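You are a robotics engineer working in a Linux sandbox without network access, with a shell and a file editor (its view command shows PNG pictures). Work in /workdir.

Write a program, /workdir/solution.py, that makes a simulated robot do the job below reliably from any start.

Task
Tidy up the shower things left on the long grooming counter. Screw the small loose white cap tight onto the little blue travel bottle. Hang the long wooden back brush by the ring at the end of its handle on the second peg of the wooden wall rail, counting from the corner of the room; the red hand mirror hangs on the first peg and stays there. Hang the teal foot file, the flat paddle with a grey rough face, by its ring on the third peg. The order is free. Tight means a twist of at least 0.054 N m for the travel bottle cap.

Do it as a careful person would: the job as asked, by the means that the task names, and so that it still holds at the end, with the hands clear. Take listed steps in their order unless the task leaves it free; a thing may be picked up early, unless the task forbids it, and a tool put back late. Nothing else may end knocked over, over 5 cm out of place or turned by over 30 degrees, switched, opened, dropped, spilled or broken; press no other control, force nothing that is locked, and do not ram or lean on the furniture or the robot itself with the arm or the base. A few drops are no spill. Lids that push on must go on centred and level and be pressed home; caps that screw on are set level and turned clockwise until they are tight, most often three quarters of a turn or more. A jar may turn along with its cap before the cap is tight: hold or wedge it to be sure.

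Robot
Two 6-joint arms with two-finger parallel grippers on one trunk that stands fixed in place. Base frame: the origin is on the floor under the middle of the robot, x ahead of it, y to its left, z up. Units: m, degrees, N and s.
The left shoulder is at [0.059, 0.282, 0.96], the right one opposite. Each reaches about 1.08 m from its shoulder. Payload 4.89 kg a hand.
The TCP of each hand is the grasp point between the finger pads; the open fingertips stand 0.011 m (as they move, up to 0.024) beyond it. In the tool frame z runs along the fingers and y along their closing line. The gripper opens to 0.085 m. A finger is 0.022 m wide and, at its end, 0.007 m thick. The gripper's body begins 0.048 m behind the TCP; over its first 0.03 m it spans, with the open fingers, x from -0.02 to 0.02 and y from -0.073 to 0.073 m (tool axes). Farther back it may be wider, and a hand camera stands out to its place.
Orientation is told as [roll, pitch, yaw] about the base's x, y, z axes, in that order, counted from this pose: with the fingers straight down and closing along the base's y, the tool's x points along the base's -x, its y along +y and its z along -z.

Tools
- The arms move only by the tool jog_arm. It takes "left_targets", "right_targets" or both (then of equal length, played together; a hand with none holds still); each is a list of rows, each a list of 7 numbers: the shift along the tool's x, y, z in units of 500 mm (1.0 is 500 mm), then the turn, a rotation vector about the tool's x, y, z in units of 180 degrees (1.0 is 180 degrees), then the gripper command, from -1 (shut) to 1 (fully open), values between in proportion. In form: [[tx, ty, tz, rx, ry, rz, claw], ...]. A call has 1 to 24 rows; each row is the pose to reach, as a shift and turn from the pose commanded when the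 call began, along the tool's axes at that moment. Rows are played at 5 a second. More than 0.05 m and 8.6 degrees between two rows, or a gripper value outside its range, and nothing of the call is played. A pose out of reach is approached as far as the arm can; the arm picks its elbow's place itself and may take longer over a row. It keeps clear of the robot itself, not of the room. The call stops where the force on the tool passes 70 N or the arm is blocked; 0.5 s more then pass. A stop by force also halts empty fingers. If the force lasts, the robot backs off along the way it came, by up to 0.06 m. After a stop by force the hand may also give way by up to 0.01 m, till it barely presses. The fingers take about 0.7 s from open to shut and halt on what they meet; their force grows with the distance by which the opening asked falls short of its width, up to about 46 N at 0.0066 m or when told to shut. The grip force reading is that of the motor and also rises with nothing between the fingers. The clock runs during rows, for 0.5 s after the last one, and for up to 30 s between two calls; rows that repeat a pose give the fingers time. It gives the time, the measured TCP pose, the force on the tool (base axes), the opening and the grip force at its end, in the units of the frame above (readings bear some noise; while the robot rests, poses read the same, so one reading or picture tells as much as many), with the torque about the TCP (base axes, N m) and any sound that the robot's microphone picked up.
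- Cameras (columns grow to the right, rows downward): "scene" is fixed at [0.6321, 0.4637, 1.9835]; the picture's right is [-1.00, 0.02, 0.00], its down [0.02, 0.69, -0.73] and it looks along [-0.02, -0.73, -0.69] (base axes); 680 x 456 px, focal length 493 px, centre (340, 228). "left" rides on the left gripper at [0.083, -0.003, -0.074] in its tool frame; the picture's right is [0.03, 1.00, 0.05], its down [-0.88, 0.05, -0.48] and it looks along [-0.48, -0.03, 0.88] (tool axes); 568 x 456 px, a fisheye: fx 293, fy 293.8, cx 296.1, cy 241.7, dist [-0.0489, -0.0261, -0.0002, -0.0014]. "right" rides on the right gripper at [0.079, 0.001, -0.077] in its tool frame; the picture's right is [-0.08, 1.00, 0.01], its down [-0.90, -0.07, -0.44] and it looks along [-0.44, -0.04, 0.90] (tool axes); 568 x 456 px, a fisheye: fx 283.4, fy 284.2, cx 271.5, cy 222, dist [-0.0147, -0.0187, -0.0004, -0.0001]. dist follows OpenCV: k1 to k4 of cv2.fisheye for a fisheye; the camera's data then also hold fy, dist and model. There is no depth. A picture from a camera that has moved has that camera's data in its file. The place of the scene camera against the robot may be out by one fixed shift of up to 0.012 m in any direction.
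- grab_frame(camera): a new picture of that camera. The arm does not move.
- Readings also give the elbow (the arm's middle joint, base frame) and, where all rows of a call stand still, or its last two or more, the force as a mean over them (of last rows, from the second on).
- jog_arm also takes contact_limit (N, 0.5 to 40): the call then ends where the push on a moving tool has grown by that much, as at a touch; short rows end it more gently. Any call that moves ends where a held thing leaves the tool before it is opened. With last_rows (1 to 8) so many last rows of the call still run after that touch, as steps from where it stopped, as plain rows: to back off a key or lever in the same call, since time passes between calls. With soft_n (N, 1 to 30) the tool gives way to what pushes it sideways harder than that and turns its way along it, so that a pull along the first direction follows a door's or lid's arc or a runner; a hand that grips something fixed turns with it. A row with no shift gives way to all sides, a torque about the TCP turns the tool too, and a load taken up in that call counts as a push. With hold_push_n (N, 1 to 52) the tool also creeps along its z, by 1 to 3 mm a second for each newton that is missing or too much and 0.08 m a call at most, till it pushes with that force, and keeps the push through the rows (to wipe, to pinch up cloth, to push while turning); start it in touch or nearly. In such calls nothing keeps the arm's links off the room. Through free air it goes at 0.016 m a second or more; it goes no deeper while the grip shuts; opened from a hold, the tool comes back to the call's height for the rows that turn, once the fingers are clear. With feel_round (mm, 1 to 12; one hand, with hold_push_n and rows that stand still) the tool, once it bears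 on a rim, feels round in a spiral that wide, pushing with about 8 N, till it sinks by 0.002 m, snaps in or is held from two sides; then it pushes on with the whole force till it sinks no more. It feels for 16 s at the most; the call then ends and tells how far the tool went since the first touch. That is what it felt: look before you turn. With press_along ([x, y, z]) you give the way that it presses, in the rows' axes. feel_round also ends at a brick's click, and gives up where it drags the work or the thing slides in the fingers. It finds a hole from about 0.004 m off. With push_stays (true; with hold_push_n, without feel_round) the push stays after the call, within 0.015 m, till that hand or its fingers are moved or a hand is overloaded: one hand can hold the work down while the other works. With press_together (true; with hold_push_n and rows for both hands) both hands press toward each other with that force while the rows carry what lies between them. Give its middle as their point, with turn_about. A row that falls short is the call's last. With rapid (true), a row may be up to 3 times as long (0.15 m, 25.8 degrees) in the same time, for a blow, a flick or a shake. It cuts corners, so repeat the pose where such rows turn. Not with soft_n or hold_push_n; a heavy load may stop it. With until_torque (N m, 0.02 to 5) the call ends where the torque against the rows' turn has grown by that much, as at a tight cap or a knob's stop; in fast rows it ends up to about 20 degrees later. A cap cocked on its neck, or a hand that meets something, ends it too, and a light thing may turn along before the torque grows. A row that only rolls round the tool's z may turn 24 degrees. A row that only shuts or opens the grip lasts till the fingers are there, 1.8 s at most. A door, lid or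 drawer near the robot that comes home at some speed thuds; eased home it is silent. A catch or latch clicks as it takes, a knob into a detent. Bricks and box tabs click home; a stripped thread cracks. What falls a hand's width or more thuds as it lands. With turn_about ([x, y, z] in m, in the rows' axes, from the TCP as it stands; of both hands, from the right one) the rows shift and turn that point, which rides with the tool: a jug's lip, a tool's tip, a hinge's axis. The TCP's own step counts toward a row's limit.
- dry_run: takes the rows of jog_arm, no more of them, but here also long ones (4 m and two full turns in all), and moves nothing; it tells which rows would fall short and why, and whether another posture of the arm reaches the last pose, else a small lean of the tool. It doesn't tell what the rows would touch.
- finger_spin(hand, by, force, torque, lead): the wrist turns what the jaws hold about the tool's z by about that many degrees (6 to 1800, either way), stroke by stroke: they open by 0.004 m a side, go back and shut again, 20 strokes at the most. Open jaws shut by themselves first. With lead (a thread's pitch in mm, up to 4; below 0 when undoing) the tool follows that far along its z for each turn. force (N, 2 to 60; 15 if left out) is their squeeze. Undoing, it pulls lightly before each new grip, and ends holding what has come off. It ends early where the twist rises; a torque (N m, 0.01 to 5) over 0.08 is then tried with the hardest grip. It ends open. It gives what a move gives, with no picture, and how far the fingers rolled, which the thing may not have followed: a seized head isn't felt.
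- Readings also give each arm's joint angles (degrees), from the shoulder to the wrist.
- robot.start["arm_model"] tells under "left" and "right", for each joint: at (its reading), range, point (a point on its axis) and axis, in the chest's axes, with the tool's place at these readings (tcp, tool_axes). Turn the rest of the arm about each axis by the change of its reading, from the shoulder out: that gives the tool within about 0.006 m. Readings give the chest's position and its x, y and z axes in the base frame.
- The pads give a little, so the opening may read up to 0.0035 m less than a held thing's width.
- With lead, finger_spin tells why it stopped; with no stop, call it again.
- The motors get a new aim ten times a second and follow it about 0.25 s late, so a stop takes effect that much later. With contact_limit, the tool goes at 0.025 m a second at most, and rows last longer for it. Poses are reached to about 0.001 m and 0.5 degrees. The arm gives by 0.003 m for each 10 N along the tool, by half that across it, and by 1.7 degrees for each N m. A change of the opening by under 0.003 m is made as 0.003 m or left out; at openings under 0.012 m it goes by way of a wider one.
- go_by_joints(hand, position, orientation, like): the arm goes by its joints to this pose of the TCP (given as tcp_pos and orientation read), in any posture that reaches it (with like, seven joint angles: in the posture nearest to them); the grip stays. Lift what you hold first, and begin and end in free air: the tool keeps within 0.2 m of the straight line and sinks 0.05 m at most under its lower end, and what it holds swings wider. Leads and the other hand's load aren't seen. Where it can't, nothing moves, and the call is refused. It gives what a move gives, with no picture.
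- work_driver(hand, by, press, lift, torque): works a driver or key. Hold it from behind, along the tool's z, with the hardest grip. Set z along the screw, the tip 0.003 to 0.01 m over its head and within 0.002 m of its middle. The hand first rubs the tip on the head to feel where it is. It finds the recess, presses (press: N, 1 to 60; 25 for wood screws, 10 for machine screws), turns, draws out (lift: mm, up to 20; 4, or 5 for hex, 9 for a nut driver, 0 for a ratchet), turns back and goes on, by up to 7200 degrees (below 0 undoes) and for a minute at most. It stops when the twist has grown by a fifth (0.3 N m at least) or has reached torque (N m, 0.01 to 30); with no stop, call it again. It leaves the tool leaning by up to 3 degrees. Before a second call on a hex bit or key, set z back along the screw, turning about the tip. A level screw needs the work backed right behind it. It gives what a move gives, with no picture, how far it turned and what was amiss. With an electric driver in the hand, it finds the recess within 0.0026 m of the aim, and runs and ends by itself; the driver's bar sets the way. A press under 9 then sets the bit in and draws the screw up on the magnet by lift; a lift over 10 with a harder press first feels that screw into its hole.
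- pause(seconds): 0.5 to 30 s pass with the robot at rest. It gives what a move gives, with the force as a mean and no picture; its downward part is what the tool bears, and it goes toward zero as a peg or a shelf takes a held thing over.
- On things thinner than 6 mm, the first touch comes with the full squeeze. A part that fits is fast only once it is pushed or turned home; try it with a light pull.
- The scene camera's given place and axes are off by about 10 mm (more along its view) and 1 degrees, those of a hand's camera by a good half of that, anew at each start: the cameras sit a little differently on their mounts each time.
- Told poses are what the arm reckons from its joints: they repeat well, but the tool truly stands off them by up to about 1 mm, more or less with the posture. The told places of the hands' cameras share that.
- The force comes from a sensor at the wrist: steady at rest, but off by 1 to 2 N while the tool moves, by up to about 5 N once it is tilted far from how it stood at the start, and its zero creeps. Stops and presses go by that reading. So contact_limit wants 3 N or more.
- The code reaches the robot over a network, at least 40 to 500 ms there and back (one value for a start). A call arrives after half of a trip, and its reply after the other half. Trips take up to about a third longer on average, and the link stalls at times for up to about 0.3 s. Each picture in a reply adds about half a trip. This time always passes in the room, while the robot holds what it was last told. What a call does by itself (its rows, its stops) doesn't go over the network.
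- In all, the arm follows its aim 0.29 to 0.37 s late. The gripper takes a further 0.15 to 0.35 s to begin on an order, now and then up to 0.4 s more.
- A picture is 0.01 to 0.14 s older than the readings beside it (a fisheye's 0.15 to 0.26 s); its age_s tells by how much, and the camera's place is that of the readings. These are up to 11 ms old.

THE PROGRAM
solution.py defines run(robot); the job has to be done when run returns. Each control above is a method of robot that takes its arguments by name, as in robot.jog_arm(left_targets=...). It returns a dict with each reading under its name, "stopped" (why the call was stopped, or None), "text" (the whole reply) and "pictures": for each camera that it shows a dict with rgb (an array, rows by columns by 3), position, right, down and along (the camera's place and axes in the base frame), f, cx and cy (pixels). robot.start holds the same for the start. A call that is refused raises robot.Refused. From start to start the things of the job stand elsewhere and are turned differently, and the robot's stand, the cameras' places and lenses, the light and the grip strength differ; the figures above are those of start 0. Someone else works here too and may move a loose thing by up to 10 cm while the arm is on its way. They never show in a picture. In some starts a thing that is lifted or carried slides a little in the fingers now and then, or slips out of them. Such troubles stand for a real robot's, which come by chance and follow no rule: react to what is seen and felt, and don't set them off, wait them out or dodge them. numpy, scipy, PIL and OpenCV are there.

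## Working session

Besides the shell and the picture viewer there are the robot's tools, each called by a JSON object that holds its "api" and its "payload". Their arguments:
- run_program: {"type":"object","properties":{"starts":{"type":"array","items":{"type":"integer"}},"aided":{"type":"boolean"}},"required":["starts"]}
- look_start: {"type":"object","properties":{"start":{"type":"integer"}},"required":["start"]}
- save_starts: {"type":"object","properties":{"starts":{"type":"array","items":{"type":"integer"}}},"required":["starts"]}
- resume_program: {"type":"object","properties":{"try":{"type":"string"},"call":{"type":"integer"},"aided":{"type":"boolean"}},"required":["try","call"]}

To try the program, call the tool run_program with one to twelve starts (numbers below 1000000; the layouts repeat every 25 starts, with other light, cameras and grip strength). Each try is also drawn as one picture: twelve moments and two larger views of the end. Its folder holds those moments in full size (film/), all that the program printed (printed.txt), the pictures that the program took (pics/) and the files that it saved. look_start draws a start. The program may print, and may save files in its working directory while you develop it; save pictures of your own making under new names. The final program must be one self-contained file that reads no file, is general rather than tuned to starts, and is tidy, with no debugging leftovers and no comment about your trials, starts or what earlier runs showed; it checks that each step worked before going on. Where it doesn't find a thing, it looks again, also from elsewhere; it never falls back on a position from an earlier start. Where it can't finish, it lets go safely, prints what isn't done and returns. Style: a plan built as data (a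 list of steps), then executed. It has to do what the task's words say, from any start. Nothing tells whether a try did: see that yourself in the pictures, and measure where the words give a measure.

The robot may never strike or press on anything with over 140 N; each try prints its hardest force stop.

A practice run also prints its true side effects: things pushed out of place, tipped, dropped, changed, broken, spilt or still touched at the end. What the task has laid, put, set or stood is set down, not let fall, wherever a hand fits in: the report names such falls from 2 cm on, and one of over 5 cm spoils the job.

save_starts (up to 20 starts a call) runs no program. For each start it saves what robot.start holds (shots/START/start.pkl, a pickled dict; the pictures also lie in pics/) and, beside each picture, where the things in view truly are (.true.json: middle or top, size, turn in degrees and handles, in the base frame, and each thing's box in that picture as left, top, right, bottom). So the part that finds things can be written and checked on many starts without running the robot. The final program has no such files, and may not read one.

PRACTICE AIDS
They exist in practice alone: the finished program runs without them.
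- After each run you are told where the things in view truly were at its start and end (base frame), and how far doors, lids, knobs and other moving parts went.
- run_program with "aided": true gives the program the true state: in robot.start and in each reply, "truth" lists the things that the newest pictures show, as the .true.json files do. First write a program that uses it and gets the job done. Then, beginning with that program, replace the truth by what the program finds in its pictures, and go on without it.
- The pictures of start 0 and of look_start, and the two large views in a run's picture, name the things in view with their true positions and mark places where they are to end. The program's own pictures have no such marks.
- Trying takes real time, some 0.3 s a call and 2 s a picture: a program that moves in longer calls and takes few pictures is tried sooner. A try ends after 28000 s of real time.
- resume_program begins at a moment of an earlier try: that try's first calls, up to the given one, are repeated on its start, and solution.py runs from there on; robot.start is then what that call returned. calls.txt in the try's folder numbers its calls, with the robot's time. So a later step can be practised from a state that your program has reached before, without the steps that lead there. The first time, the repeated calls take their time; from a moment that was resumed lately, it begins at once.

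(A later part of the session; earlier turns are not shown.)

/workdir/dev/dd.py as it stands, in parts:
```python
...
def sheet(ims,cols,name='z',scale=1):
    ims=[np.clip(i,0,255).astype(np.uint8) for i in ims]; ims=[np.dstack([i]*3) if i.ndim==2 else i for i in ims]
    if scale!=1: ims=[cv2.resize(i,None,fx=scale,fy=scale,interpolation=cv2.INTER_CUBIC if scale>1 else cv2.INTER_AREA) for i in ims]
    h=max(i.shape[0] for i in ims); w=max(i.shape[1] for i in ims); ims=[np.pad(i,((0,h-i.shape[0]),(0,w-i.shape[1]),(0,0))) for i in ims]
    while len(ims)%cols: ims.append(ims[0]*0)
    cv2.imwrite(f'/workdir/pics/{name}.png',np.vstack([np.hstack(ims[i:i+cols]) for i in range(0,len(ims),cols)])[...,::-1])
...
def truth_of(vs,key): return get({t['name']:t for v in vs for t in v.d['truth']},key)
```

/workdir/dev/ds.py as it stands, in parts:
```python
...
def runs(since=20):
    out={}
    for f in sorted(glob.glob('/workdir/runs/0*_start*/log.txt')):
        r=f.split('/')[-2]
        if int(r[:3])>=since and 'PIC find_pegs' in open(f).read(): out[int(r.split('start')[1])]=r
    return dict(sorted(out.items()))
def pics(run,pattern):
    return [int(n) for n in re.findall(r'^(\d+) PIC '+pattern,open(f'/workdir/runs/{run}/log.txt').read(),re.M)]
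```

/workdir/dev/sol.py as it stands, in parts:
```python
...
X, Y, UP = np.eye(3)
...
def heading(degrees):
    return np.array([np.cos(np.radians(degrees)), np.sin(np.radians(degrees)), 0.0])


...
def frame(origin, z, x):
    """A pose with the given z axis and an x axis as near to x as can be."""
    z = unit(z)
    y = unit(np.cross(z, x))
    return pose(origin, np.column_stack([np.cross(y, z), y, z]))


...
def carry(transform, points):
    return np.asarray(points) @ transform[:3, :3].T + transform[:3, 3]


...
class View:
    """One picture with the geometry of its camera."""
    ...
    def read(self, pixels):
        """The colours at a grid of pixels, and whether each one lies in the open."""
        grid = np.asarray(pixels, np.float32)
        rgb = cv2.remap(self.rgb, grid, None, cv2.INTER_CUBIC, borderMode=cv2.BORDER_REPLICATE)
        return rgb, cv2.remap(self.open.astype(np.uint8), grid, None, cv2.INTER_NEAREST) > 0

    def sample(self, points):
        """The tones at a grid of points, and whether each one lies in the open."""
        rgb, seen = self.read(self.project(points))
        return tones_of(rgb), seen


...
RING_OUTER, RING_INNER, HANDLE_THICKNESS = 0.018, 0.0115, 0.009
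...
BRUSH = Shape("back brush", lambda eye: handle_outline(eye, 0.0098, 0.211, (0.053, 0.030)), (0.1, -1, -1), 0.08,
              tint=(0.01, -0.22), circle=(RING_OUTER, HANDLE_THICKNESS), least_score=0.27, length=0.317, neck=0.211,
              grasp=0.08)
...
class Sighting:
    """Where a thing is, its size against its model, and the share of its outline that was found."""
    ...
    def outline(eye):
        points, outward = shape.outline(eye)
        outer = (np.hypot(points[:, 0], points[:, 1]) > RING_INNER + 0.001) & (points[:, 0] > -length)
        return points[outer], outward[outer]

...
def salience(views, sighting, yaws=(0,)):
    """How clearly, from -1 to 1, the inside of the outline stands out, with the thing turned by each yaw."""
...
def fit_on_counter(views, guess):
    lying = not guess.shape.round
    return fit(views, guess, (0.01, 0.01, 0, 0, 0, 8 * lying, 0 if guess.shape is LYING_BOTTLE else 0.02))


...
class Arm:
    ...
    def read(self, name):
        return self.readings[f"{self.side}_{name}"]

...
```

```bash
cd /workdir/dev; sed -n 381,740p p6_job.py; cat p7_plan.py; cat ds.py dd.py
```

```text
        pull = heading(toward) * 0.13
        for lean, aside in itertools.product(range(14, 55, 5), (0, 15, -15, 30, -30)):
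            press = frame(head, turn(heading(toward + aside + 90), lean) @ -UP, UP) @ pose(-UP * FINGERTIPS)
            if self.has_room(*(shifted(press, by) for by in (UP * 0.05, -UP * 0.005, pull))):
                break
        else:
            raise Setback(f"the {thing.shape.name} cannot be reached")
        if not all(clear_of(tool, bottle) for tool in line(press, shifted(press, pull))):
            self.clear_bottle_from(head, 0.42)
        self.right.opening, self.overview = 0.0, {}
        self.travel(shifted(press, UP * 0.11 + pull / 2))
        self.right.move(shifted(press, UP * 0.04), 0.02)
        if not self.right.move(shifted(press, -UP * 0.01), 0.003, contact_limit=3):
            raise Setback(f"the {thing.shape.name} was not felt")
        down = -self.right.tool[2, :3]
        self.right.move(shifted(self.right.tool, pull), 0.006, hold_push_n=4, press_along=down.tolist())
        self.rise(CARRY)

    def pick_by_handle(self, shape):
        def hover(sighting):
            return above(carry(sighting.place, -X * (shape.grasp + 0.02)), HOVER, bearing(sighting.place[:3, 0]))

        for _ in range(5):
            thing, bottle = self.find(shape), find_on_counter(self.survey(), BOTTLE.name, self.room)
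            if self.handle_grasp(thing, None) is not None:
                thing = self.follow(thing, hover)
                again = bottle and find_on_counter([self.look()], BOTTLE.name, self.room, bottle)
                bottle = again if again and again.shape.round else bottle
            grasp = self.handle_grasp(thing, bottle)
            if grasp is not None:
                self.take(thing, grasp)
                self.rise(CARRY)
                return
            if self.handle_grasp(thing, None) is not None:
                self.clear_bottle_from(hover(thing)[:3, 3])
            self.bring_into_the_open(thing, bottle)
        raise Setback(f"the {shape.name} cannot be reached")

    # Hanging

    def measure_ring(self):
        """Finds anew how the ring lies in the hand, since it may have slid or sagged."""
        view, held = self.look(), self.load.held
        self.check_load()
        found = find_in_hand(view, held)
        if found.support < 0.7:
            raise Setback(f"the ring of the {held.shape.name} is not to be seen in the hand")
        held.place = np.linalg.inv(view.tool) @ found.place

    def holding_at(self, place):
        return place @ np.linalg.inv(self.load.held.place)

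    def threading_way(self, peg):
        """Ring poses before the ball, just past it and on the shaft, as square and upright as the arm can hold them."""
        attitudes = itertools.product(np.arange(0, 46, 1.5), range(8, 33, 4), (0, -6, 8, 16))
        for attitude in sorted(attitudes, key=lambda a: np.hypot(*a[:2]) ** 2 / 40 + 0.3 * a[1] + 0.5 * abs(a[2])):
            over_ball = ring_on(peg, 0, *attitude)
            way = [over_ball @ pose(UP * 0.03), over_ball @ pose(-UP * 0.003), ring_on(peg, 0.031, *attitude)]
            if self.right.reaches(*map(self.holding_at, way)) and self.right.posture(self.holding_at(way[0]))[5] < 0:
                return way
        raise Setback("the peg is out of reach")

    def thread(self, peg):
        """Passes the ring over the peg and lowers it; tells whether the peg bears it, and backs out if not."""
        self.measure_ring()
        before, past, home = map(self.holding_at, self.threading_way(peg))
        self.right.move(before, 0.015)
        self.right.play(line(before, past, 0.003) + line(past, home, 0.004), contact_limit=6)
        depth = -carry(np.linalg.inv(peg) @ self.right.tool, self.load.held.point)[1]
        level = self.right.tool
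        if depth > 0.016 and self.right.move(shifted(level, -UP * 0.016), 0.0015, contact_limit=3):
            return True
        self.right.play(line(self.right.tool, level, 0.004) + line(level, before, 0.006))
        return False

    def leave_hanging(self, peg):
        """Opens the fingers, eases the handle between them to the plumb, and backs away."""
        tool = self.right.tool
        ring = tool @ self.load.held.place
        pivot, slant = pose(ring[:3, 3], peg[:3, :3]), np.degrees(np.arcsin(ring[:3, 0] @ peg[:3, 0]))
        eased = (pivot @ pose(axes=turn(UP, yaw) @ turn(Y, -slant * share)) @ np.linalg.inv(pivot) @ tool
                 for share, yaw in itertools.product(np.linspace(1, 0, 11), (0, 4, 8)))
        self.let_go()
        self.right.move(next(filter(self.right.reaches, eased), tool), 0.004, 3)
        self.right.move(self.right.within_reach(self.right.tool @ pose(-UP * 0.1)), 0.012)

    def look_at_rail(self, peg):
        return self.look_from(peg @ looking_at_wall(np.array([-0.12, 0.16, 0.02]), 40, 10))

    def hang(self, shape, number):
        peg = self.pegs[number]
        if shape.name not in self.unhung and any(hangs_on(self.look_at_rail(peg), peg) for _ in range(2)):
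            return
        self.unhung.add(shape.name)
        self.pick_by_handle(shape)
        self.travel(self.hub(180, 0.16))
        self.travel(self.hub(-90))
        self.measure_ring()
        before = self.holding_at(self.threading_way(peg)[0])
        to_front = carry(np.linalg.inv(peg), self.hub(-90)[:3, 3])[0]
        self.travel(shifted(before, peg[:3, :3] @ (to_front + 0.02, 0.09, 0)))
        self.right.move(before, 0.03)
        if not any(self.thread(peg @ pose(0.003 * nudge)) for nudge in (0 * X, 0 * X, X, -X, UP, -UP)):
            raise Setback(f"the {shape.name} did not go onto its peg")
        self.unhung.remove(shape.name)
        self.leave_hanging(peg)
        if not any(hangs_on(self.look(), peg) for _ in range(3)):
            raise Setback(f"the {shape.name} is not to be seen on its peg")

    # Small things

    def pick_from_above(self, thing, bottle):
        if thing.shape.round:
            rolls = sorted(range(-135, 91, 15), key=lambda roll: abs(roll - self.right.joints[5]))
            grasps = [self.over(thing.point, FINGERTIPS + 0.002, roll) for roll in rolls]
        else:
            yaws = bearing(thing.place[:3, 0]) + self.in_turn(180, 0)
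            grasps = [above(thing.point, FINGERTIPS + 0.002, yaw) for yaw in yaws]
        grasps = list(filter(self.has_room, grasps))
        if not grasps:
            raise Setback(f"the {thing.shape.name} cannot be reached")
        grasp = next((grasp for grasp in grasps if clear_of(grasp, bottle)), None)
        if grasp is None:
            self.clear_bottle_from(thing.point)
        self.take(thing, grasp)
        self.rise(CARRY)
        self.check_load()

    def tipping_way(self, shape, spot, toward, bottle):
        """The hand's poses before and after it tips a thing on the spot toward a direction; None without room."""
        swept = spot + np.outer(np.linspace(-0.18, 0.18, 13), toward)
        if (bottle and np.linalg.norm(swept - bottle.point, axis=1).min() < 0.09
                or carry(np.linalg.inv(self.room), swept)[:, 0].max() > 0.24):
            return None
        ahead, axis = toward * (0.0065 if shape.round else 0.0015), np.cross(UP, toward)
        edge = spot + toward * (BOTTLE_HEIGHT / 2 if shape is LYING_BOTTLE else 0)
        for camera_side, lean in self.in_turn((1, -53), (-1, -37)):
            hand = frame(ahead + UP * (FINGERTIPS - 0.0025), -UP, toward * camera_side)
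            before = on_corner(pose(spot, turn(axis, lean)) @ hand, spot[2] + 0.0015)
            tipped = pose(spot - toward * shape.width / 2, turn(axis, 90)) @ shifted(before, -edge)
            after = max(tipped, on_corner(tipped, spot[2] + 0.0035), key=lambda tool: tool[2, 3])
            way = [before] + line(before, after)
            if all(self.has_room(tool, last, shifted(tool, UP * 0.1)) for last, tool in zip([before] + way, way)):
                return before, after
        return None

    def tip(self, thing, toward, bottle=None):
        """Tips a thing by a quarter turn, a round one any way; where there is no room, lays it where there is."""
        def any_way(spot, directions):
            return next(((direction, way) for direction in directions
                         if (way := self.tipping_way(thing.shape, spot, direction, bottle))), None)

        here = any_way(thing.point, spokes(12) if thing.shape.round else [toward])
        if here:
            before, after = here[1]
            self.take(thing, before, in_view=thing.shape is not LYING_BOTTLE)
            self.right.move(shifted(before, UP * 0.02), 0.01)
            self.right.move(shifted(after, UP * 0.02), angle=5)
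            self.set_down(after)
        else:
            spot = self.bare_spot(self.hub(0)[:3, 3], 0.05, lambda point: any_way(point, spokes(12)))
            way = turn(UP, 0 if thing.shape.round else bearing(any_way(spot, spokes(12))[0]) - bearing(toward))
            self.pick_from_above(thing, bottle)
            to = pose(spot, way) @ shifted(self.load.taken_at, -thing.point)
            self.travel(shifted(to, UP * 0.1))
            self.set_down(self.right.within_reach(to))

    # Moving the bottle

    def find_bottle(self):
        """The bottle's sighting; its home is where it last stood before it was moved or fell."""
        bottle = self.find(BOTTLE)
        if bottle.shape is LYING_BOTTLE:
            self.moved.add(BOTTLE.name)
        if self.bottle_home is None or BOTTLE.name not in self.moved:
            self.bottle_home = bottle.point
        return bottle

    def upright_bottle(self):
        for _ in range(4):
            bottle = self.find_bottle()
            if bottle.shape is LYING_BOTTLE:
                bottle = self.follow(bottle, lambda seen: self.over(seen.point, CARRY, 0))
            if bottle.shape is not LYING_BOTTLE:
                return bottle
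            self.tip(bottle, bottle.place[:3, 0])
        raise Setback("the bottle does not come to stand")

    def side_hold(self, spot):
        """The left hand's pose round a bottle that stands at the spot."""
        along = unit(heading(bearing(spot - self.left.shoulder)) - UP * 0.325)
        return frame(spot + UP * 0.043 - along * 0.01, along, UP)

    def can_cap_at(self, spot):
        hold = self.side_hold(spot) @ pose(UP * 0.01)
        return self.left.reaches(hold) and self.right.reaches(self.over(spot, HOVER, 0))

    def carry_bottle(self, to):
        """Takes the bottle from above, carries it just clear of the counter and stands it at the spot."""
        bottle = self.follow(self.upright_bottle(), lambda seen: self.over(seen.point, CARRY, 0))
        way = (to - bottle.point) * (1, 1, 0)
        grasps = (self.over(bottle.point, 0.05, 0) @ pose(axes=turn(Y, -lean)) @ pose(-UP * 0.013)
                  for lean in range(0, 25, 4))
        grasp = next((grasp for grasp in grasps
                      if self.right.reaches(shifted(grasp, UP * 0.06), shifted(grasp, way + UP * 0.06))), None)
        if grasp is None:
            raise Setback("the bottle is out of reach")
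        self.take(bottle, grasp)
        self.right.move(shifted(grasp, UP * 0.016), 0.006)
        if self.right.move(shifted(grasp, way + UP * 0.016), 0.005, contact_limit=5):
            raise Setback("the bottle met something on its way")
        self.check_load()
        self.set_down(shifted(grasp, way))
        if self.find_again(replace(bottle, place=pose(to)), self.look()).shape is LYING_BOTTLE:
            raise Setback("the bottle has fallen over")

    def shift_bottle(self, suits):
        near = self.upright_bottle().point
        self.carry_bottle(self.bare_spot(near, 0.04, lambda spot: suits(spot) and self.can_cap_at(spot)))

    def clear_bottle_from(self, point, distance=0.11):
        self.shift_bottle(lambda spot: np.linalg.norm((spot - point)[:2]) > distance)
        raise Setback("the bottle had to be moved out of the way first")

    def bring_bottle_within_reach(self):
        if not self.can_cap_at(self.upright_bottle().point):
            self.shift_bottle(lambda spot: self.can_cap_at(spot + 0.02 * heading(bearing(spot))))

    def put_bottle_back(self):
        if BOTTLE.name in self.moved and np.linalg.norm(self.upright_bottle().point - self.bottle_home) > 0.02:
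            self.carry_bottle(self.bottle_home)

    # Capping

    def inspect_cap(self, bottle):
        """Measures the cap from two opposite sides; gives its sighting and the way that its open end faces."""
        cap = (self.seek(CAP) or bottle) if CAP.name in self.moved else self.find(CAP)
        if np.linalg.norm(cap.point - bottle.point) < 0.045:
            self.clear_bottle_from(cap.point)
        cap = self.follow(cap, lambda seen: self.over(seen.point, HOVER, self.in_turn(60, 90, 120)[0]))
        yaw = bearing((self.right.tool if cap.shape.round else cap.place)[:3, 0])
        away = 0 if cap.shape.round else self.in_turn(0.06, 0.025)[0]
        views = [self.look_from(above(cap.point, HOVER, yaw + half) @ pose(X * away)) for half in (0, 180)]
        cap = best_fit(views, [cap], (0.01, 0.01, 0.003, 0, 0, 0 if cap.shape.round else 8, 0.03))
        if cap.support < 0.42:
            raise Setback("the cap is not where it was")
        if cap.shape.round:
            mouth = UP if cap.shape is UPTURNED_CAP else -UP
        else:
            ends = [hollowness(view, cap.place @ frame(UP * CAP_RADIUS + end * CAP_HEIGHT / 2, end, UP))
                    for view, end in zip(views, (X, -X))]
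            mouth = cap.place[:3, 0] * np.sign(ends[0] - ends[1])
        cap.place[2, 3] = self.room[2, 3]
        return cap, mouth

    def hold_bottle(self, bottle):
        """Puts the left hand round the bottle, with the right one watching from above."""
        roll = self.in_turn(-130, -155, -105)[0]
        bottle = self.follow(bottle, lambda seen: self.over(seen.point, CARRY, roll) @ pose(-X * 0.01))
        if bottle.shape is LYING_BOTTLE or not self.can_cap_at(bottle.point):
            raise Setback("the bottle does not stand within reach")
        hold = self.side_hold(bottle.point)
        self.travel(shifted(hold, UP * 0.05) @ pose(-UP * 0.1), self.left)
        self.left.move(hold @ pose(-UP * 0.06), 0.02)
        self.confirm(bottle)
        if self.left.move(hold, 0.005, contact_limit=6):
            raise Setback("the left hand met something on its way to the bottle")
        self.left.grip(bottle.squeeze)
        view = self.look()
        view.open[:] = True
        held = fit([view], replace(bottle, shape=between_fingers(bottle.shape)), (0.003, 0.003, 0, 0, 0, 0, 0))
        if self.left.read("width") < self.left.opening + 0.0015 or held.support < 0.4:
            raise Setback("the left hand missed the bottle")
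        self.bottle = held

    def release_bottle(self):
        self.bottle = None
        if self.left_rest is not None and gap(self.left.tool, self.left_rest)[0] > 0.02:
            self.left.grip(0.05)
            self.left.move(self.left.tool @ pose(-UP * 0.07), 0.01)
            self.left.move(shifted(self.left.tool, UP * 0.08))
            self.left.swing(self.left.posture(self.left_rest))

    def on_neck(self, height, roll):
        return self.over(self.bottle.point, BOTTLE_HEIGHT * self.bottle.size + height, roll)

    def screw(self, degrees, angle, **options):
        return self.right.move(self.right.tool @ pose(UP * PITCH * degrees / 360, turn(UP, degrees)),
                               angle=angle, **options)

    def start_thread(self):
        """Feels the cap onto the neck and turns it; tells whether it then stands a light pull."""
        self.check_load()
        over = self.on_neck(0.036, ROLL_STOP) @ pose(-self.load.held.point * (1, 1, 0))
        self.right.move(over, 0.01)
        if not self.right.move(shifted(over, -UP * 0.022), 0.001, contact_limit=3):
            raise Setback("the bottle's neck was not felt")
        self.right.play([self.right.tool] * 3, hold_push_n=6, feel_round=4)
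        self.screw(110, 8, hold_push_n=6)
        low = self.right.tool
        engaged = self.right.move(shifted(low, UP * (over[2, 3] - low[2, 3])), 0.0008, contact_limit=5)
        if engaged:
            self.bottle.place[:2, 3] = low[:2, 3]
        return engaged

    def put_cap_on(self, bottle):
        for _ in range(6):
            cap, mouth = self.inspect_cap(bottle)
            if mouth[2] < -0.5:
                break
            self.tip(cap, mouth, bottle)
        else:
            raise Setback("the cap does not come to stand on its mouth")
        self.pick_from_above(cap, bottle)
        self.hold_bottle(bottle)
        if not any(self.start_thread() for _ in range(3)):
            raise Setback("the cap did not take the thread")
        self.let_go()

    def twist(self):
        """The torque against clockwise turning, as a mean of some readings at rest."""
        readings = []
        for _ in range(3):
            self.rest()
            readings.append(self.right.read("moment")[2])
        return np.mean(readings)

    def tighten_cap(self):
        for _ in range(8):
            self.right.move(self.on_neck(0.016, ROLL_STOP), 0.005)
            self.right.grip(0.0)
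            if abs(self.right.read("width") - 2 * CAP_RADIUS) > 0.004:
                raise Setback("the cap is not on the bottle")
            idle = self.twist()
            if self.screw(46, 2, until_torque=0.1) or self.screw(46, 2, until_torque=0.1):
                for _ in range(12):
                    self.screw(1.5, 1.5)
                    if self.right.read("moment")[2] - idle > 2.5 * TIGHT and self.twist() - idle > 2 * TIGHT:
                        return
            self.right.grip(0.032)
        raise Setback("the cap did not get tight")

    def close_bottle(self):
        self.bring_bottle_within_reach()
        bottle = self.upright_bottle()
        if bottle.shape is CAPPED_BOTTLE:
            self.hold_bottle(bottle)
            self.right.move(self.on_neck(0.04, ROLL_STOP))
        else:
            self.put_cap_on(bottle)
        self.tighten_cap()
        self.let_go()
        self.rise(CARRY)
        bottle = replace(bottle, place=self.bottle.place)
        self.release_bottle()
        if self.find_again(bottle, self.look()).shape is not CAPPED_BOTTLE:
            raise Setback("the cap is not to be seen on the bottle")
@dataclass(frozen=True)
class Step:
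    name: str
    action: object
    arguments: tuple = ()
    needs: str = None
    tries: int = 16


PLAN = [
    Step("park the left arm", Job.park_left),
    Step("find the counter", Job.find_counter),
    Step("calibrate the camera", Job.calibrate, needs="find the counter"),
    Step("feel the counter's height", Job.touch_counter, needs="calibrate the camera"),
    Step("picture the counter", Job.picture_counter, needs="calibrate the camera"),
    Step("find the pegs", Job.find_pegs, needs="calibrate the camera"),
    Step("hang the back brush", Job.hang, (BRUSH, 2), needs="find the pegs"),
    Step("hang the foot file", Job.hang, (FILE, 3), needs="find the pegs"),
    Step("screw the cap on", Job.close_bottle, needs="calibrate the camera"),
    Step("put the bottle back", Job.put_bottle_back, needs="calibrate the camera"),
    Step("see that the back brush still hangs", Job.hang, (BRUSH, 2), needs="hang the back brush"),
    Step("see that the foot file still hangs", Job.hang, (FILE, 3), needs="hang the foot file"),
]


def attempt(job, name, action, *arguments):
    try:
        action(job, *arguments)
    except (Setback, job.robot.Refused, ValueError, IndexError, cv2.error) as trouble:
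        print(f"{name}: {trouble}")
        return False
    return True


def run(robot):
    job, done, ready = Job(robot), [None], True
    for step in PLAN:
        for retry in range(step.tries if step.needs in done else 0):
            job.retry = retry
            if ready and attempt(job, step.name, step.action, *step.arguments):
                done.append(step.name)
                break
            ready = job.room is None or attempt(job, "recover", Job.recover) or job.load is None
    undone = [step.name for step in PLAN if step.name not in done]
    print("Not done: " + ", ".join(undone) if undone else "All done.")
import glob,re,dd
def runs(since=20):
    out={}
    for f in sorted(glob.glob('/workdir/runs/0*_start*/log.txt')):
        r=f.split('/')[-2]
        if int(r[:3])>=since and 'PIC find_pegs' in open(f).read(): out[int(r.split('start')[1])]=r
    return dict(sorted(out.items()))
def pics(run,pattern):
    return [int(n) for n in re.findall(r'^(\d+) PIC '+pattern,open(f'/workdir/runs/{run}/log.txt').read(),re.M)]
import pickle,cv2,numpy as np
np.set_printoptions(precision=1,suppress=True,linewidth=220)
STARTS=[0,1,2,3,4,5,6,8,9,10,12,13]
def ld(s,n,run='013'): return pickle.load(open(f'/workdir/runs/{run}_start{s}/{n}.pkl','rb'))
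def things(s):
    out={}
    for n in 'B1 B2 B3 B4 R1 R3 c0'.split(): out.update({t['name']:t for t in ld(s,n)['truth']})
    return out
def get(T,k): return next((v for n,v in T.items() if k in n),None)
def sheet(ims,cols,name='z',scale=1):
    ims=[np.clip(i,0,255).astype(np.uint8) for i in ims]; ims=[np.dstack([i]*3) if i.ndim==2 else i for i in ims]
    if scale!=1: ims=[cv2.resize(i,None,fx=scale,fy=scale,interpolation=cv2.INTER_CUBIC if scale>1 else cv2.INTER_AREA) for i in ims]
    h=max(i.shape[0] for i in ims); w=max(i.shape[1] for i in ims); ims=[np.pad(i,((0,h-i.shape[0]),(0,w-i.shape[1]),(0,0))) for i in ims]
    while len(ims)%cols: ims.append(ims[0]*0)
    cv2.imwrite(f'/workdir/pics/{name}.png',np.vstack([np.hstack(ims[i:i+cols]) for i in range(0,len(ims),cols)])[...,::-1])
def views(s,names):
    import sol
    c=pickle.load(open('/workdir/dev/cal.pkl','rb'))[s]
    return [sol.View(ld(s,n)['pic'],c['mount2']) for n in names.split()]
def true_place(s,key):
    import sol
    t=get(things(s),key); c=np.array(t['centre']); c[2]=ld(s,'start')['room'][2,3]
    if 'brush' in key or 'file' in key:
        u=-sol.heading(t['yaw']); return sol.frame(c+u*(t['size'][0]/2-0.018)+sol.UP*0.0045,sol.UP,u)
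    return sol.pose(c)
def overlay(v,shape,f,k=3,pad=12):
    import sol
    _,p,n=sol.traced(v,shape,f); lo=np.clip(p.min(0).astype(int)-pad,0,[560,450]); hi=np.maximum(p.max(0).astype(int)+pad,lo+5)
    im=cv2.resize(v.rgb[lo[1]:hi[1],lo[0]:hi[0]].astype(np.uint8),None,fx=k,fy=k,interpolation=cv2.INTER_CUBIC)
    for q in (p-lo+0.5)*k-0.5: cv2.circle(im,(int(round(q[0])),int(round(q[1]))),1,(255,0,0),-1)
    return im
def lp(run,n):
    import glob
    d=pickle.load(open(glob.glob(f'/workdir/runs/{run}/p{int(n):03d}.pkl')[0],'rb')); d['pic']['rgb']=cv2.imdecode(d['pic']['rgb'],1); return d
def view(run,n):
    import sol
    d=lp(run,n); v=sol.View(d['pic'],d['mount'],d['tool']); v.d=d; return v
def shots(run,label):
    import re
    L=open(f'/workdir/runs/{run}/log.txt').read(); L=L[L.index('SHOTS '+label):]
    return [view(run,n) for n in re.findall(r'^(\d+) PIC',L,re.M)[:10]]
def truth_of(vs,key): return get({t['name']:t for v in vs for t in v.d['truth']},key)
```

```bash
cd /workdir/dev; cat > t51.py <<'E'
import ds,dd,numpy as np,sol,sys
from sol import *
R=ds.runs()
ims=[]
for s in (80,28,62):
    run=R[s]
    for n in ds.pics(run,'calibrate')[-4:][:3]:
        ims.append(dd.lp(run,n)['pic']['rgb'])
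dd.sheet(ims,3)
E
python3 t51.py
```

```text
(no output)
```

View /workdir/pics/z.png

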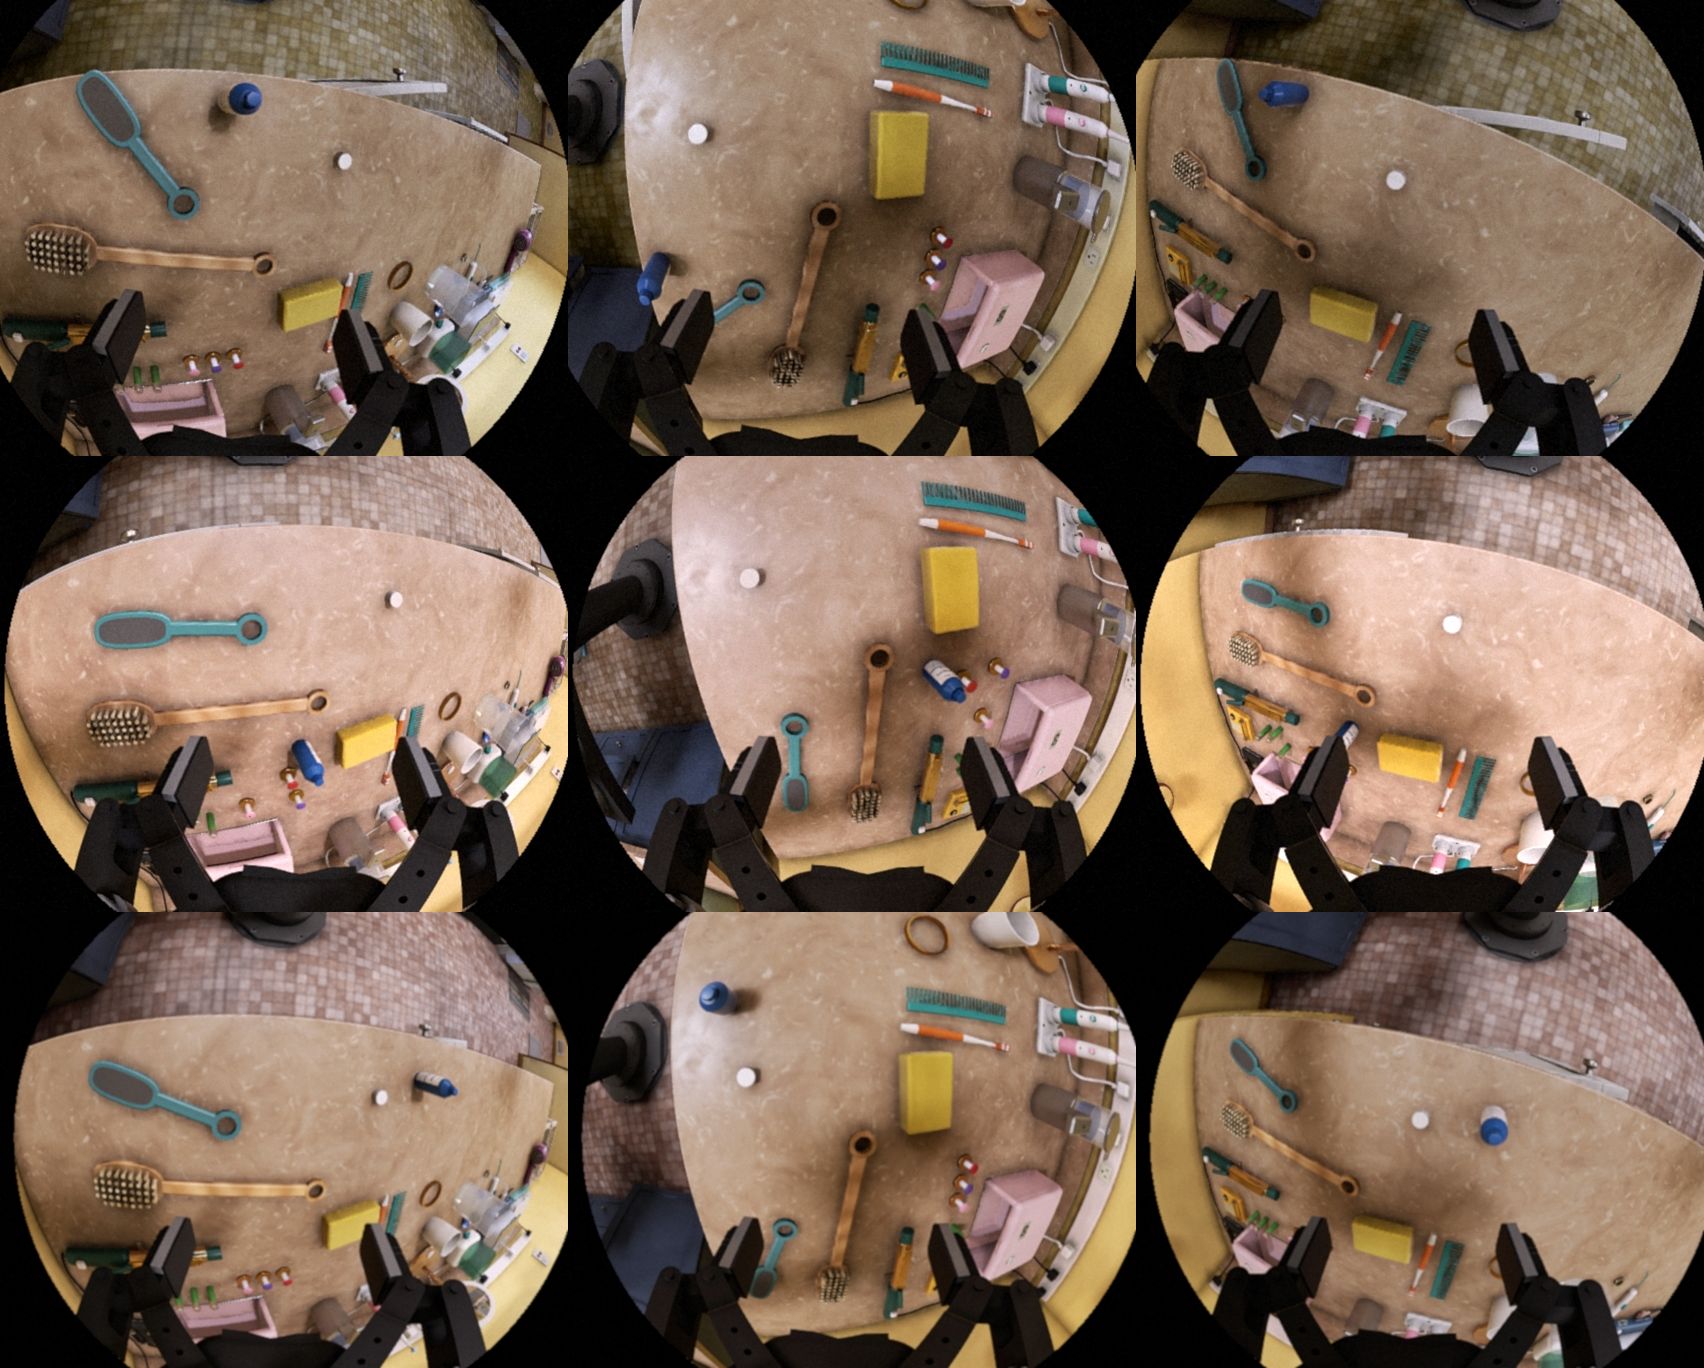

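```bash
cd /workdir/dev; cat > t52.py <<'E'
# tone profiles across the brush outline
import ds,dd,numpy as np,sol,sys,pickle
from sol import *
np.set_printoptions(precision=2,suppress=True,linewidth=220)
def load(s,run):
    last=dd.lp(run,ds.pics(run,'find_pegs')[0]); room=last['room']
    vs=[]
    for n in ds.pics(run,'calibrate')[-4:]:
        d=dd.lp(run,n); v=View(d['pic'],last['mount'],d['tool']); v.d=d; vs.append(v)
    t=dd.truth_of(vs,'back brush')
    c=np.array(t['centre']); c[2]=room[2,3]; u=-heading(t['yaw']); size=t['size'][0]/0.335
    return vs,room,Sighting(BRUSH,frame(c+u*(t['size'][0]/2-0.018*size)+UP*0.0045,UP,u),size)
if __name__=='__main__':
  offs=np.array([-4,-2.5,-1,0,1,2,3,4,6,10,20])*1e-3
  for s,run in ds.runs().items():
    vs,room,f=load(s,run)
    P=[]
    for v in vs:
        p,o=BRUSH.outline(carry(np.linalg.inv(f.place),v.eye)/f.size)
        sel=(p[:,0]<-0.02)&(p[:,0]>-0.206)
        T,seen=v.sample([carry(f.place,p[sel]*f.size+o[sel]*b) for b in offs])
        P.append(T[:,seen.all(0)])
    P=np.concatenate(P,1); D=np.median(P[1]-P,axis=1)
    print(s,'L',D[[0,2,3,4,5,6,7,9,10],0],'R',D[[4,7,10],1],'B',D[[4,7,10],2])
E
python3 t52.py
```

```text
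0 L [-0.15  0.1   0.1   0.09  0.06  0.04  0.04 -0.04 -0.14] R [0.03 0.04 0.06] B [-0.11 -0.15 -0.15]
1 L [-0.09  0.06  0.09  0.1   0.08  0.05  0.05 -0.06 -0.12] R [0.01 0.02 0.03] B [-0.04 -0.07 -0.07]
2 L [-0.09  0.11  0.11  0.1   0.08  0.05  0.03 -0.09 -0.17] R [0.03 0.05 0.06] B [-0.16 -0.2  -0.2 ]
3 L [-0.13  0.08  0.09  0.03  0.01 -0.01 -0.03 -0.11 -0.18] R [0.02 0.04 0.05] B [-0.13 -0.19 -0.19]
4 L [-0.11  0.11  0.12  0.09  0.06  0.04  0.03 -0.06 -0.13] R [-0.    0.01  0.04] B [-0.11 -0.16 -0.17]
5 L [-0.16  0.1   0.09  0.04  0.02 -0.   -0.   -0.13 -0.21] R [0.02 0.03 0.03] B [-0.19 -0.23 -0.24]
6 L [-0.16  0.13  0.15  0.11  0.09  0.06  0.05 -0.03 -0.12] R [0.01 0.01 0.02] B [-0.1  -0.13 -0.14]
7 L [-0.13  0.12  0.12  0.1   0.07  0.04  0.03 -0.08 -0.15] R [0.04 0.05 0.07] B [-0.12 -0.14 -0.13]
8 L [-0.15  0.14  0.13  0.09  0.07  0.05  0.04 -0.05 -0.16] R [0.01 0.01 0.02] B [-0.16 -0.19 -0.18]
9 L [-0.12  0.13  0.13  0.1   0.08  0.06  0.05 -0.06 -0.14] R [0.03 0.04 0.06] B [-0.12 -0.15 -0.15]
10 L [-0.08  0.12  0.15  0.1   0.06  0.03  0.02 -0.09 -0.17] R [0.05 0.07 0.08] B [-0.14 -0.18 -0.17]
11 L [-0.11  0.14  0.18  0.15  0.12  0.11  0.09 -0.03 -0.13] R [0.02 0.04 0.05] B [-0.13 -0.17 -0.17]
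12 L [-0.15  0.12  0.12  0.09  0.07  0.05  0.04 -0.05 -0.14] R [0.04 0.05 0.06] B [-0.13 -0.15 -0.14]
13 L [-0.17  0.15  0.15  0.1   0.06  0.04  0.03 -0.07 -0.13] R [0.01 0.03 0.05] B [-0.11 -0.14 -0.15]
25 L [-0.06  0.05  0.07  0.08  0.07  0.05  0.02 -0.09 -0.18] R [0.01 0.01 0.02] B [-0.14 -0.19 -0.2 ]
26 L [-0.13  0.11  0.14  0.13  0.1   0.06  0.05 -0.04 -0.12] R [0.02 0.04 0.05] B [-0.11 -0.13 -0.13]
27 L [-0.12  0.08  0.07  0.04  0.01 -0.   -0.03 -0.13 -0.2 ] R [0.02 0.04 0.05] B [-0.13 -0.16 -0.16]
28 L [-0.11  0.09  0.1   0.08  0.05  0.04  0.02 -0.05 -0.15] R [0.04 0.06 0.07] B [-0.09 -0.11 -0.1 ]
29 L [-0.09  0.08  0.07  0.05  0.04  0.02 -0.   -0.09 -0.17] R [0.02 0.03 0.03] B [-0.17 -0.24 -0.25]
30 L [-0.11  0.11  0.12  0.1   0.07  0.04  0.03 -0.07 -0.16] R [0.02 0.04 0.06] B [-0.1  -0.14 -0.13]
31 L [-0.16  0.15  0.17  0.14  0.13  0.12  0.11  0.01 -0.11] R [0.03 0.05 0.06] B [-0.18 -0.23 -0.23]
32 L [-0.17  0.08  0.05  0.01 -0.01 -0.03 -0.04 -0.13 -0.23] R [0.04 0.06 0.06] B [-0.15 -0.17 -0.16]
33 L [-0.1   0.09  0.1   0.07  0.05  0.01  0.   -0.1  -0.2 ] R [0.03 0.05 0.06] B [-0.14 -0.18 -0.18]
34 L [-0.13  0.1   0.08  0.06  0.02  0.01 -0.   -0.1  -0.2 ] R [0.02 0.04 0.06] B [-0.18 -0.23 -0.25]
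35 L [-0.1   0.1   0.13  0.14  0.11  0.07  0.05 -0.06 -0.17] R [0.03 0.06 0.06] B [-0.15 -0.19 -0.19]
36 L [-0.14  0.12  0.12  0.09  0.07  0.04  0.04 -0.07 -0.12] R [0.01 0.03 0.05] B [-0.1  -0.13 -0.13]
37 L [-0.1   0.08  0.09  0.07  0.04  0.02  0.01 -0.08 -0.16] R [0.03 0.04 0.06] B [-0.12 -0.17 -0.17]
38 L [-0.04  0.1   0.14  0.12  0.07  0.04  0.03 -0.04 -0.18] R [0.01 0.03 0.04] B [-0.12 -0.18 -0.2 ]
50 L [-0.15  0.12  0.13  0.1   0.08  0.05  0.05 -0.05 -0.15] R [0.02 0.05 0.06] B [-0.13 -0.15 -0.15]
51 L [-0.13  0.09  0.12  0.07  0.04  0.   -0.02 -0.1  -0.17] R [0.03 0.05 0.05] B [-0.13 -0.18 -0.17]
52 L [-0.13  0.1   0.11  0.07  0.05  0.03  0.01 -0.09 -0.18] R [0.02 0.03 0.03] B [-0.18 -0.23 -0.23]
53 L [-0.11  0.08  0.1   0.09  0.06  0.03  0.01 -0.06 -0.17] R [0.01 0.03 0.05] B [-0.13 -0.17 -0.16]
54 L [-0.14  0.1   0.08  0.04  0.02  0.01 -0.   -0.1  -0.16] R [0.01 0.03 0.04] B [-0.22 -0.32 -0.32]
55 L [-0.16  0.1   0.07  0.05  0.02 -0.   -0.02 -0.1  -0.22] R [0.02 0.03 0.04] B [-0.16 -0.2  -0.2 ]
56 L [-0.15  0.1   0.09  0.06  0.04  0.02  0.01 -0.06 -0.15] R [0.04 0.06 0.07] B [-0.12 -0.15 -0.16]
57 L [-0.1   0.06  0.05  0.02 -0.01 -0.02 -0.04 -0.13 -0.21] R [0.02 0.03 0.05] B [-0.19 -0.26 -0.26]
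58 L [-0.12  0.12  0.14  0.12  0.1   0.08  0.06 -0.03 -0.14] R [0.02 0.04 0.05] B [-0.15 -0.21 -0.22]
59 L [-0.15  0.09  0.08  0.05  0.01 -0.01 -0.02 -0.13 -0.23] R [0.03 0.04 0.06] B [-0.15 -0.21 -0.21]
60 L [-0.14  0.13  0.16  0.16  0.15  0.12  0.11 -0.02 -0.12] R [0.04 0.06 0.07] B [-0.15 -0.2  -0.21]
61 L [-0.2   0.09  0.08  0.03 -0.   -0.02 -0.04 -0.14 -0.21] R [0.02 0.03 0.04] B [-0.16 -0.2  -0.19]
62 L [-0.13  0.13  0.17  0.18  0.18  0.16  0.14  0.03 -0.06] R [0.01 0.04 0.06] B [-0.06 -0.1  -0.11]
63 L [-0.1   0.08  0.1   0.08  0.06  0.05  0.03 -0.06 -0.14] R [0.01 0.03 0.06] B [-0.09 -0.13 -0.13]
75 L [-0.02  0.05  0.07  0.06  0.02  0.   -0.03 -0.15 -0.25] R [0.02 0.04 0.06] B [-0.14 -0.24 -0.27]
76 L [-0.13  0.11  0.12  0.09  0.05  0.03  0.02 -0.1  -0.18] R [0.   0.01 0.02] B [-0.16 -0.2  -0.19]
77 L [-0.11  0.13  0.14  0.13  0.09  0.07  0.05 -0.08 -0.16] R [0.03 0.06 0.06] B [-0.17 -0.22 -0.21]
78 L [-0.15  0.11  0.09  0.05  0.01 -0.01 -0.03 -0.14 -0.23] R [0.03 0.05 0.06] B [-0.19 -0.24 -0.24]
80 L [-0.14  0.15  0.18  0.17  0.15  0.13  0.11  0.   -0.1 ] R [0.04 0.06 0.06] B [-0.05 -0.05 -0.05]
81 L [-0.14  0.11  0.12  0.11  0.07  0.05  0.03 -0.07 -0.16] R [0.01 0.02 0.03] B [-0.1  -0.13 -0.13]
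```

```bash
cd /workdir/dev; grep -h "PIC" ../runs/028_start61/log.txt | awk '{print $3}' | sort | uniq -c; cat > t53.py <<'E'
# light-based brush variant: fit at truth
import ds,dd,numpy as np,sol,sys,pickle
from sol import *
from t52 import load
from multiprocessing import Pool
np.set_printoptions(precision=2,suppress=True,linewidth=220)
def top(d,z):
    def f(eye):
        p,o=BRUSH.outline(eye); return (p-o*d)*(1,1,0)+UP*z,o
    return f
V={'base':BRUSH}
for d in (0.0018,0.0024,0.003):
  for hue in ((1,0,0),(1,0,-1)):
    V[f'{d} {hue}']=replace(BRUSH,outline=top(d,0.004),hue=hue,contrast=0.12,inset=0.0015,circle=(RING_OUTER-d,HANDLE_THICKNESS))
def one(it):
    s,run=it; vs,room,t=load(s,run); out=[]
    for k,sh in V.items():
        f=fit_on_counter(vs,Sighting(sh,t.place)); e=carry(np.linalg.inv(t.place),f.point)*1e3
        out.append([f.support,salience(vs,f)[0],f.support*salience(vs,f)[0],(f.size/t.size-1)*100,e[0],e[1]])
    return out
R=np.array(Pool(2).map(one,ds.runs().items()))
for j,k in enumerate(V): print(k,'mean',R[:,j].mean(0),'sd',R[:,j].std(0),'min',R[:,j,:3].min(0))
E
time python3 t53.py
```

```text
      4 calibrate>survey
      1 close_bottle
      1 close_bottle>put_cap_on>hold_bottle
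      2 close_bottle>put_cap_on>inspect_cap
     20 find>seek>survey
      2 find_counter
      3 find_pegs
      2 hang
      2 hang>look_at_rail
      3 hang>measure_ring
      5 hang>pick_by_handle
      5 hang>pick_by_handle>follow
      2 hang>thread>measure_ring
      5 pick_by_handle>take>confirm
      1 pick_from_above>take>confirm
      6 picture_counter>survey
      1 put_cap_on>hold_bottle>confirm
      1 put_cap_on>hold_bottle>follow
      1 put_cap_on>inspect_cap>follow
      1 touch_counter
base mean [ 0.74  0.79  0.59 -0.42 -0.9  -0.56] sd [0.08 0.12 0.13 0.56 0.61 1.14] min [0.45 0.18 0.08]
0.0018 (1, 0, 0) mean [ 0.75  0.48  0.36 -1.13 -0.98  0.15] sd [0.04 0.06 0.06 0.54 0.58 1.11] min [0.66 0.37 0.25]
0.0018 (1, 0, -1) mean [ 0.81  0.66  0.54 -0.69 -0.98  0.02] sd [0.03 0.05 0.04 0.34 0.58 1.1 ] min [0.75 0.53 0.43]
0.0024 (1, 0, 0) mean [ 0.68  0.44  0.3  -1.04 -0.74  0.5 ] sd [0.05 0.06 0.05 0.72 0.59 1.12] min [0.59 0.35 0.22]
0.0024 (1, 0, -1) mean [ 0.7   0.63  0.44 -0.47 -0.59  0.39] sd [0.05 0.05 0.04 0.35 0.64 1.1 ] min [0.59 0.46 0.34]
0.003 (1, 0, 0) mean [ 0.57  0.38  0.22 -0.94 -0.35  0.9 ] sd [0.05 0.06 0.04 0.78 0.53 1.08] min [0.46 0.26 0.12]
0.003 (1, 0, -1) mean [ 0.55  0.57  0.31 -0.21  0.07  0.67] sd [0.05 0.06 0.04 0.37 0.63 1.13] min [0.46 0.4  0.22]
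real	0m10.989s
user	0m21.203s
sys	0m0.363s
```

```bash
cd /workdir/dev; python3 - <<'E'
import re
s=open('t53.py').read()
a=s.index("for d in"); b=s.index("def one")
s=s[:a]+'''for hue,c in (((1,0,-1),0.12),((0.6,0,-1),0.1),((0.6,-0.5,-1),0.08),((0.4,0,-1),0.08)):
  for ins in (0.0025,0.0035):
    V[f'true {hue} {ins}']=replace(BRUSH,hue=hue,contrast=c,inset=ins)
  for d in (0.0006,0.0012):
    V[f'{d} {hue}']=replace(BRUSH,outline=top(d,0.004),hue=hue,contrast=c,inset=0.0033-d,circle=(RING_OUTER-d,HANDLE_THICKNESS))
'''+s[b:]
open('t53.py','w').write(s)
E
time python3 t53.py
```

```text
base mean [ 0.74  0.79  0.59 -0.42 -0.9  -0.56] sd [0.08 0.12 0.13 0.56 0.61 1.14] min [0.45 0.18 0.08]
true (1, 0, -1) 0.0025 mean [ 0.64  0.5   0.32 -1.95 -0.99 -1.46] sd [0.03 0.07 0.05 0.73 0.73 1.13] min [0.58 0.37 0.22]
true (1, 0, -1) 0.0035 mean [ 0.64  0.6   0.38 -1.95 -0.99 -1.46] sd [0.03 0.06 0.05 0.73 0.73 1.13] min [0.58 0.47 0.27]
0.0006 (1, 0, -1) mean [ 0.83  0.72  0.6  -0.76 -1.05 -0.1 ] sd [0.02 0.04 0.04 0.39 0.57 1.09] min [0.78 0.63 0.5 ]
0.0012 (1, 0, -1) mean [ 0.84  0.69  0.58 -0.75 -1.03 -0.07] sd [0.02 0.04 0.04 0.36 0.57 1.1 ] min [0.78 0.59 0.49]
true (0.6, 0, -1) 0.0025 mean [ 0.68  0.65  0.44 -1.46 -0.86 -1.36] sd [0.04 0.06 0.06 0.85 0.71 1.09] min [0.6  0.47 0.28]
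true (0.6, 0, -1) 0.0035 mean [ 0.68  0.71  0.48 -1.46 -0.86 -1.36] sd [0.04 0.06 0.06 0.85 0.71 1.09] min [0.6  0.56 0.34]
0.0006 (0.6, 0, -1) mean [ 0.83  0.76  0.63 -0.74 -1.05 -0.02] sd [0.02 0.04 0.04 0.33 0.59 1.08] min [0.77 0.66 0.52]
0.0012 (0.6, 0, -1) mean [ 0.8   0.73  0.59 -0.69 -1.04 -0.  ] sd [0.03 0.04 0.05 0.29 0.58 1.08] min [0.73 0.61 0.45]
true (0.6, -0.5, -1) 0.0025 mean [ 0.66  0.61  0.4  -1.4  -0.9  -1.43] sd [0.04 0.08 0.07 0.73 0.71 1.1 ] min [0.58 0.35 0.2 ]
true (0.6, -0.5, -1) 0.0035 mean [ 0.66  0.69  0.46 -1.4  -0.9  -1.43] sd [0.04 0.07 0.07 0.73 0.71 1.1 ] min [0.58 0.47 0.27]
0.0006 (0.6, -0.5, -1) mean [ 0.84  0.75  0.63 -0.78 -1.04 -0.07] sd [0.02 0.04 0.05 0.33 0.58 1.08] min [0.8  0.66 0.54]
0.0012 (0.6, -0.5, -1) mean [ 0.83  0.73  0.6  -0.75 -1.04 -0.04] sd [0.03 0.04 0.05 0.3  0.58 1.08] min [0.76 0.62 0.5 ]
true (0.4, 0, -1) 0.0025 mean [ 0.74  0.76  0.56 -0.57 -0.73 -0.93] sd [0.04 0.06 0.07 0.7  0.66 1.11] min [0.62 0.54 0.33]
true (0.4, 0, -1) 0.0035 mean [ 0.74  0.79  0.59 -0.57 -0.73 -0.93] sd [0.04 0.05 0.06 0.7  0.66 1.11] min [0.62 0.62 0.38]
0.0006 (0.4, 0, -1) mean [ 0.79  0.79  0.63 -0.76 -1.12  0.12] sd [0.03 0.04 0.05 0.33 0.58 1.07] min [0.72 0.69 0.52]
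0.0012 (0.4, 0, -1) mean [ 0.73  0.76  0.56 -0.63 -1.05  0.11] sd [0.05 0.05 0.05 0.33 0.55 1.08] min [0.65 0.62 0.42]
real	0m19.653s
user	0m38.530s
sys	0m0.375s
```

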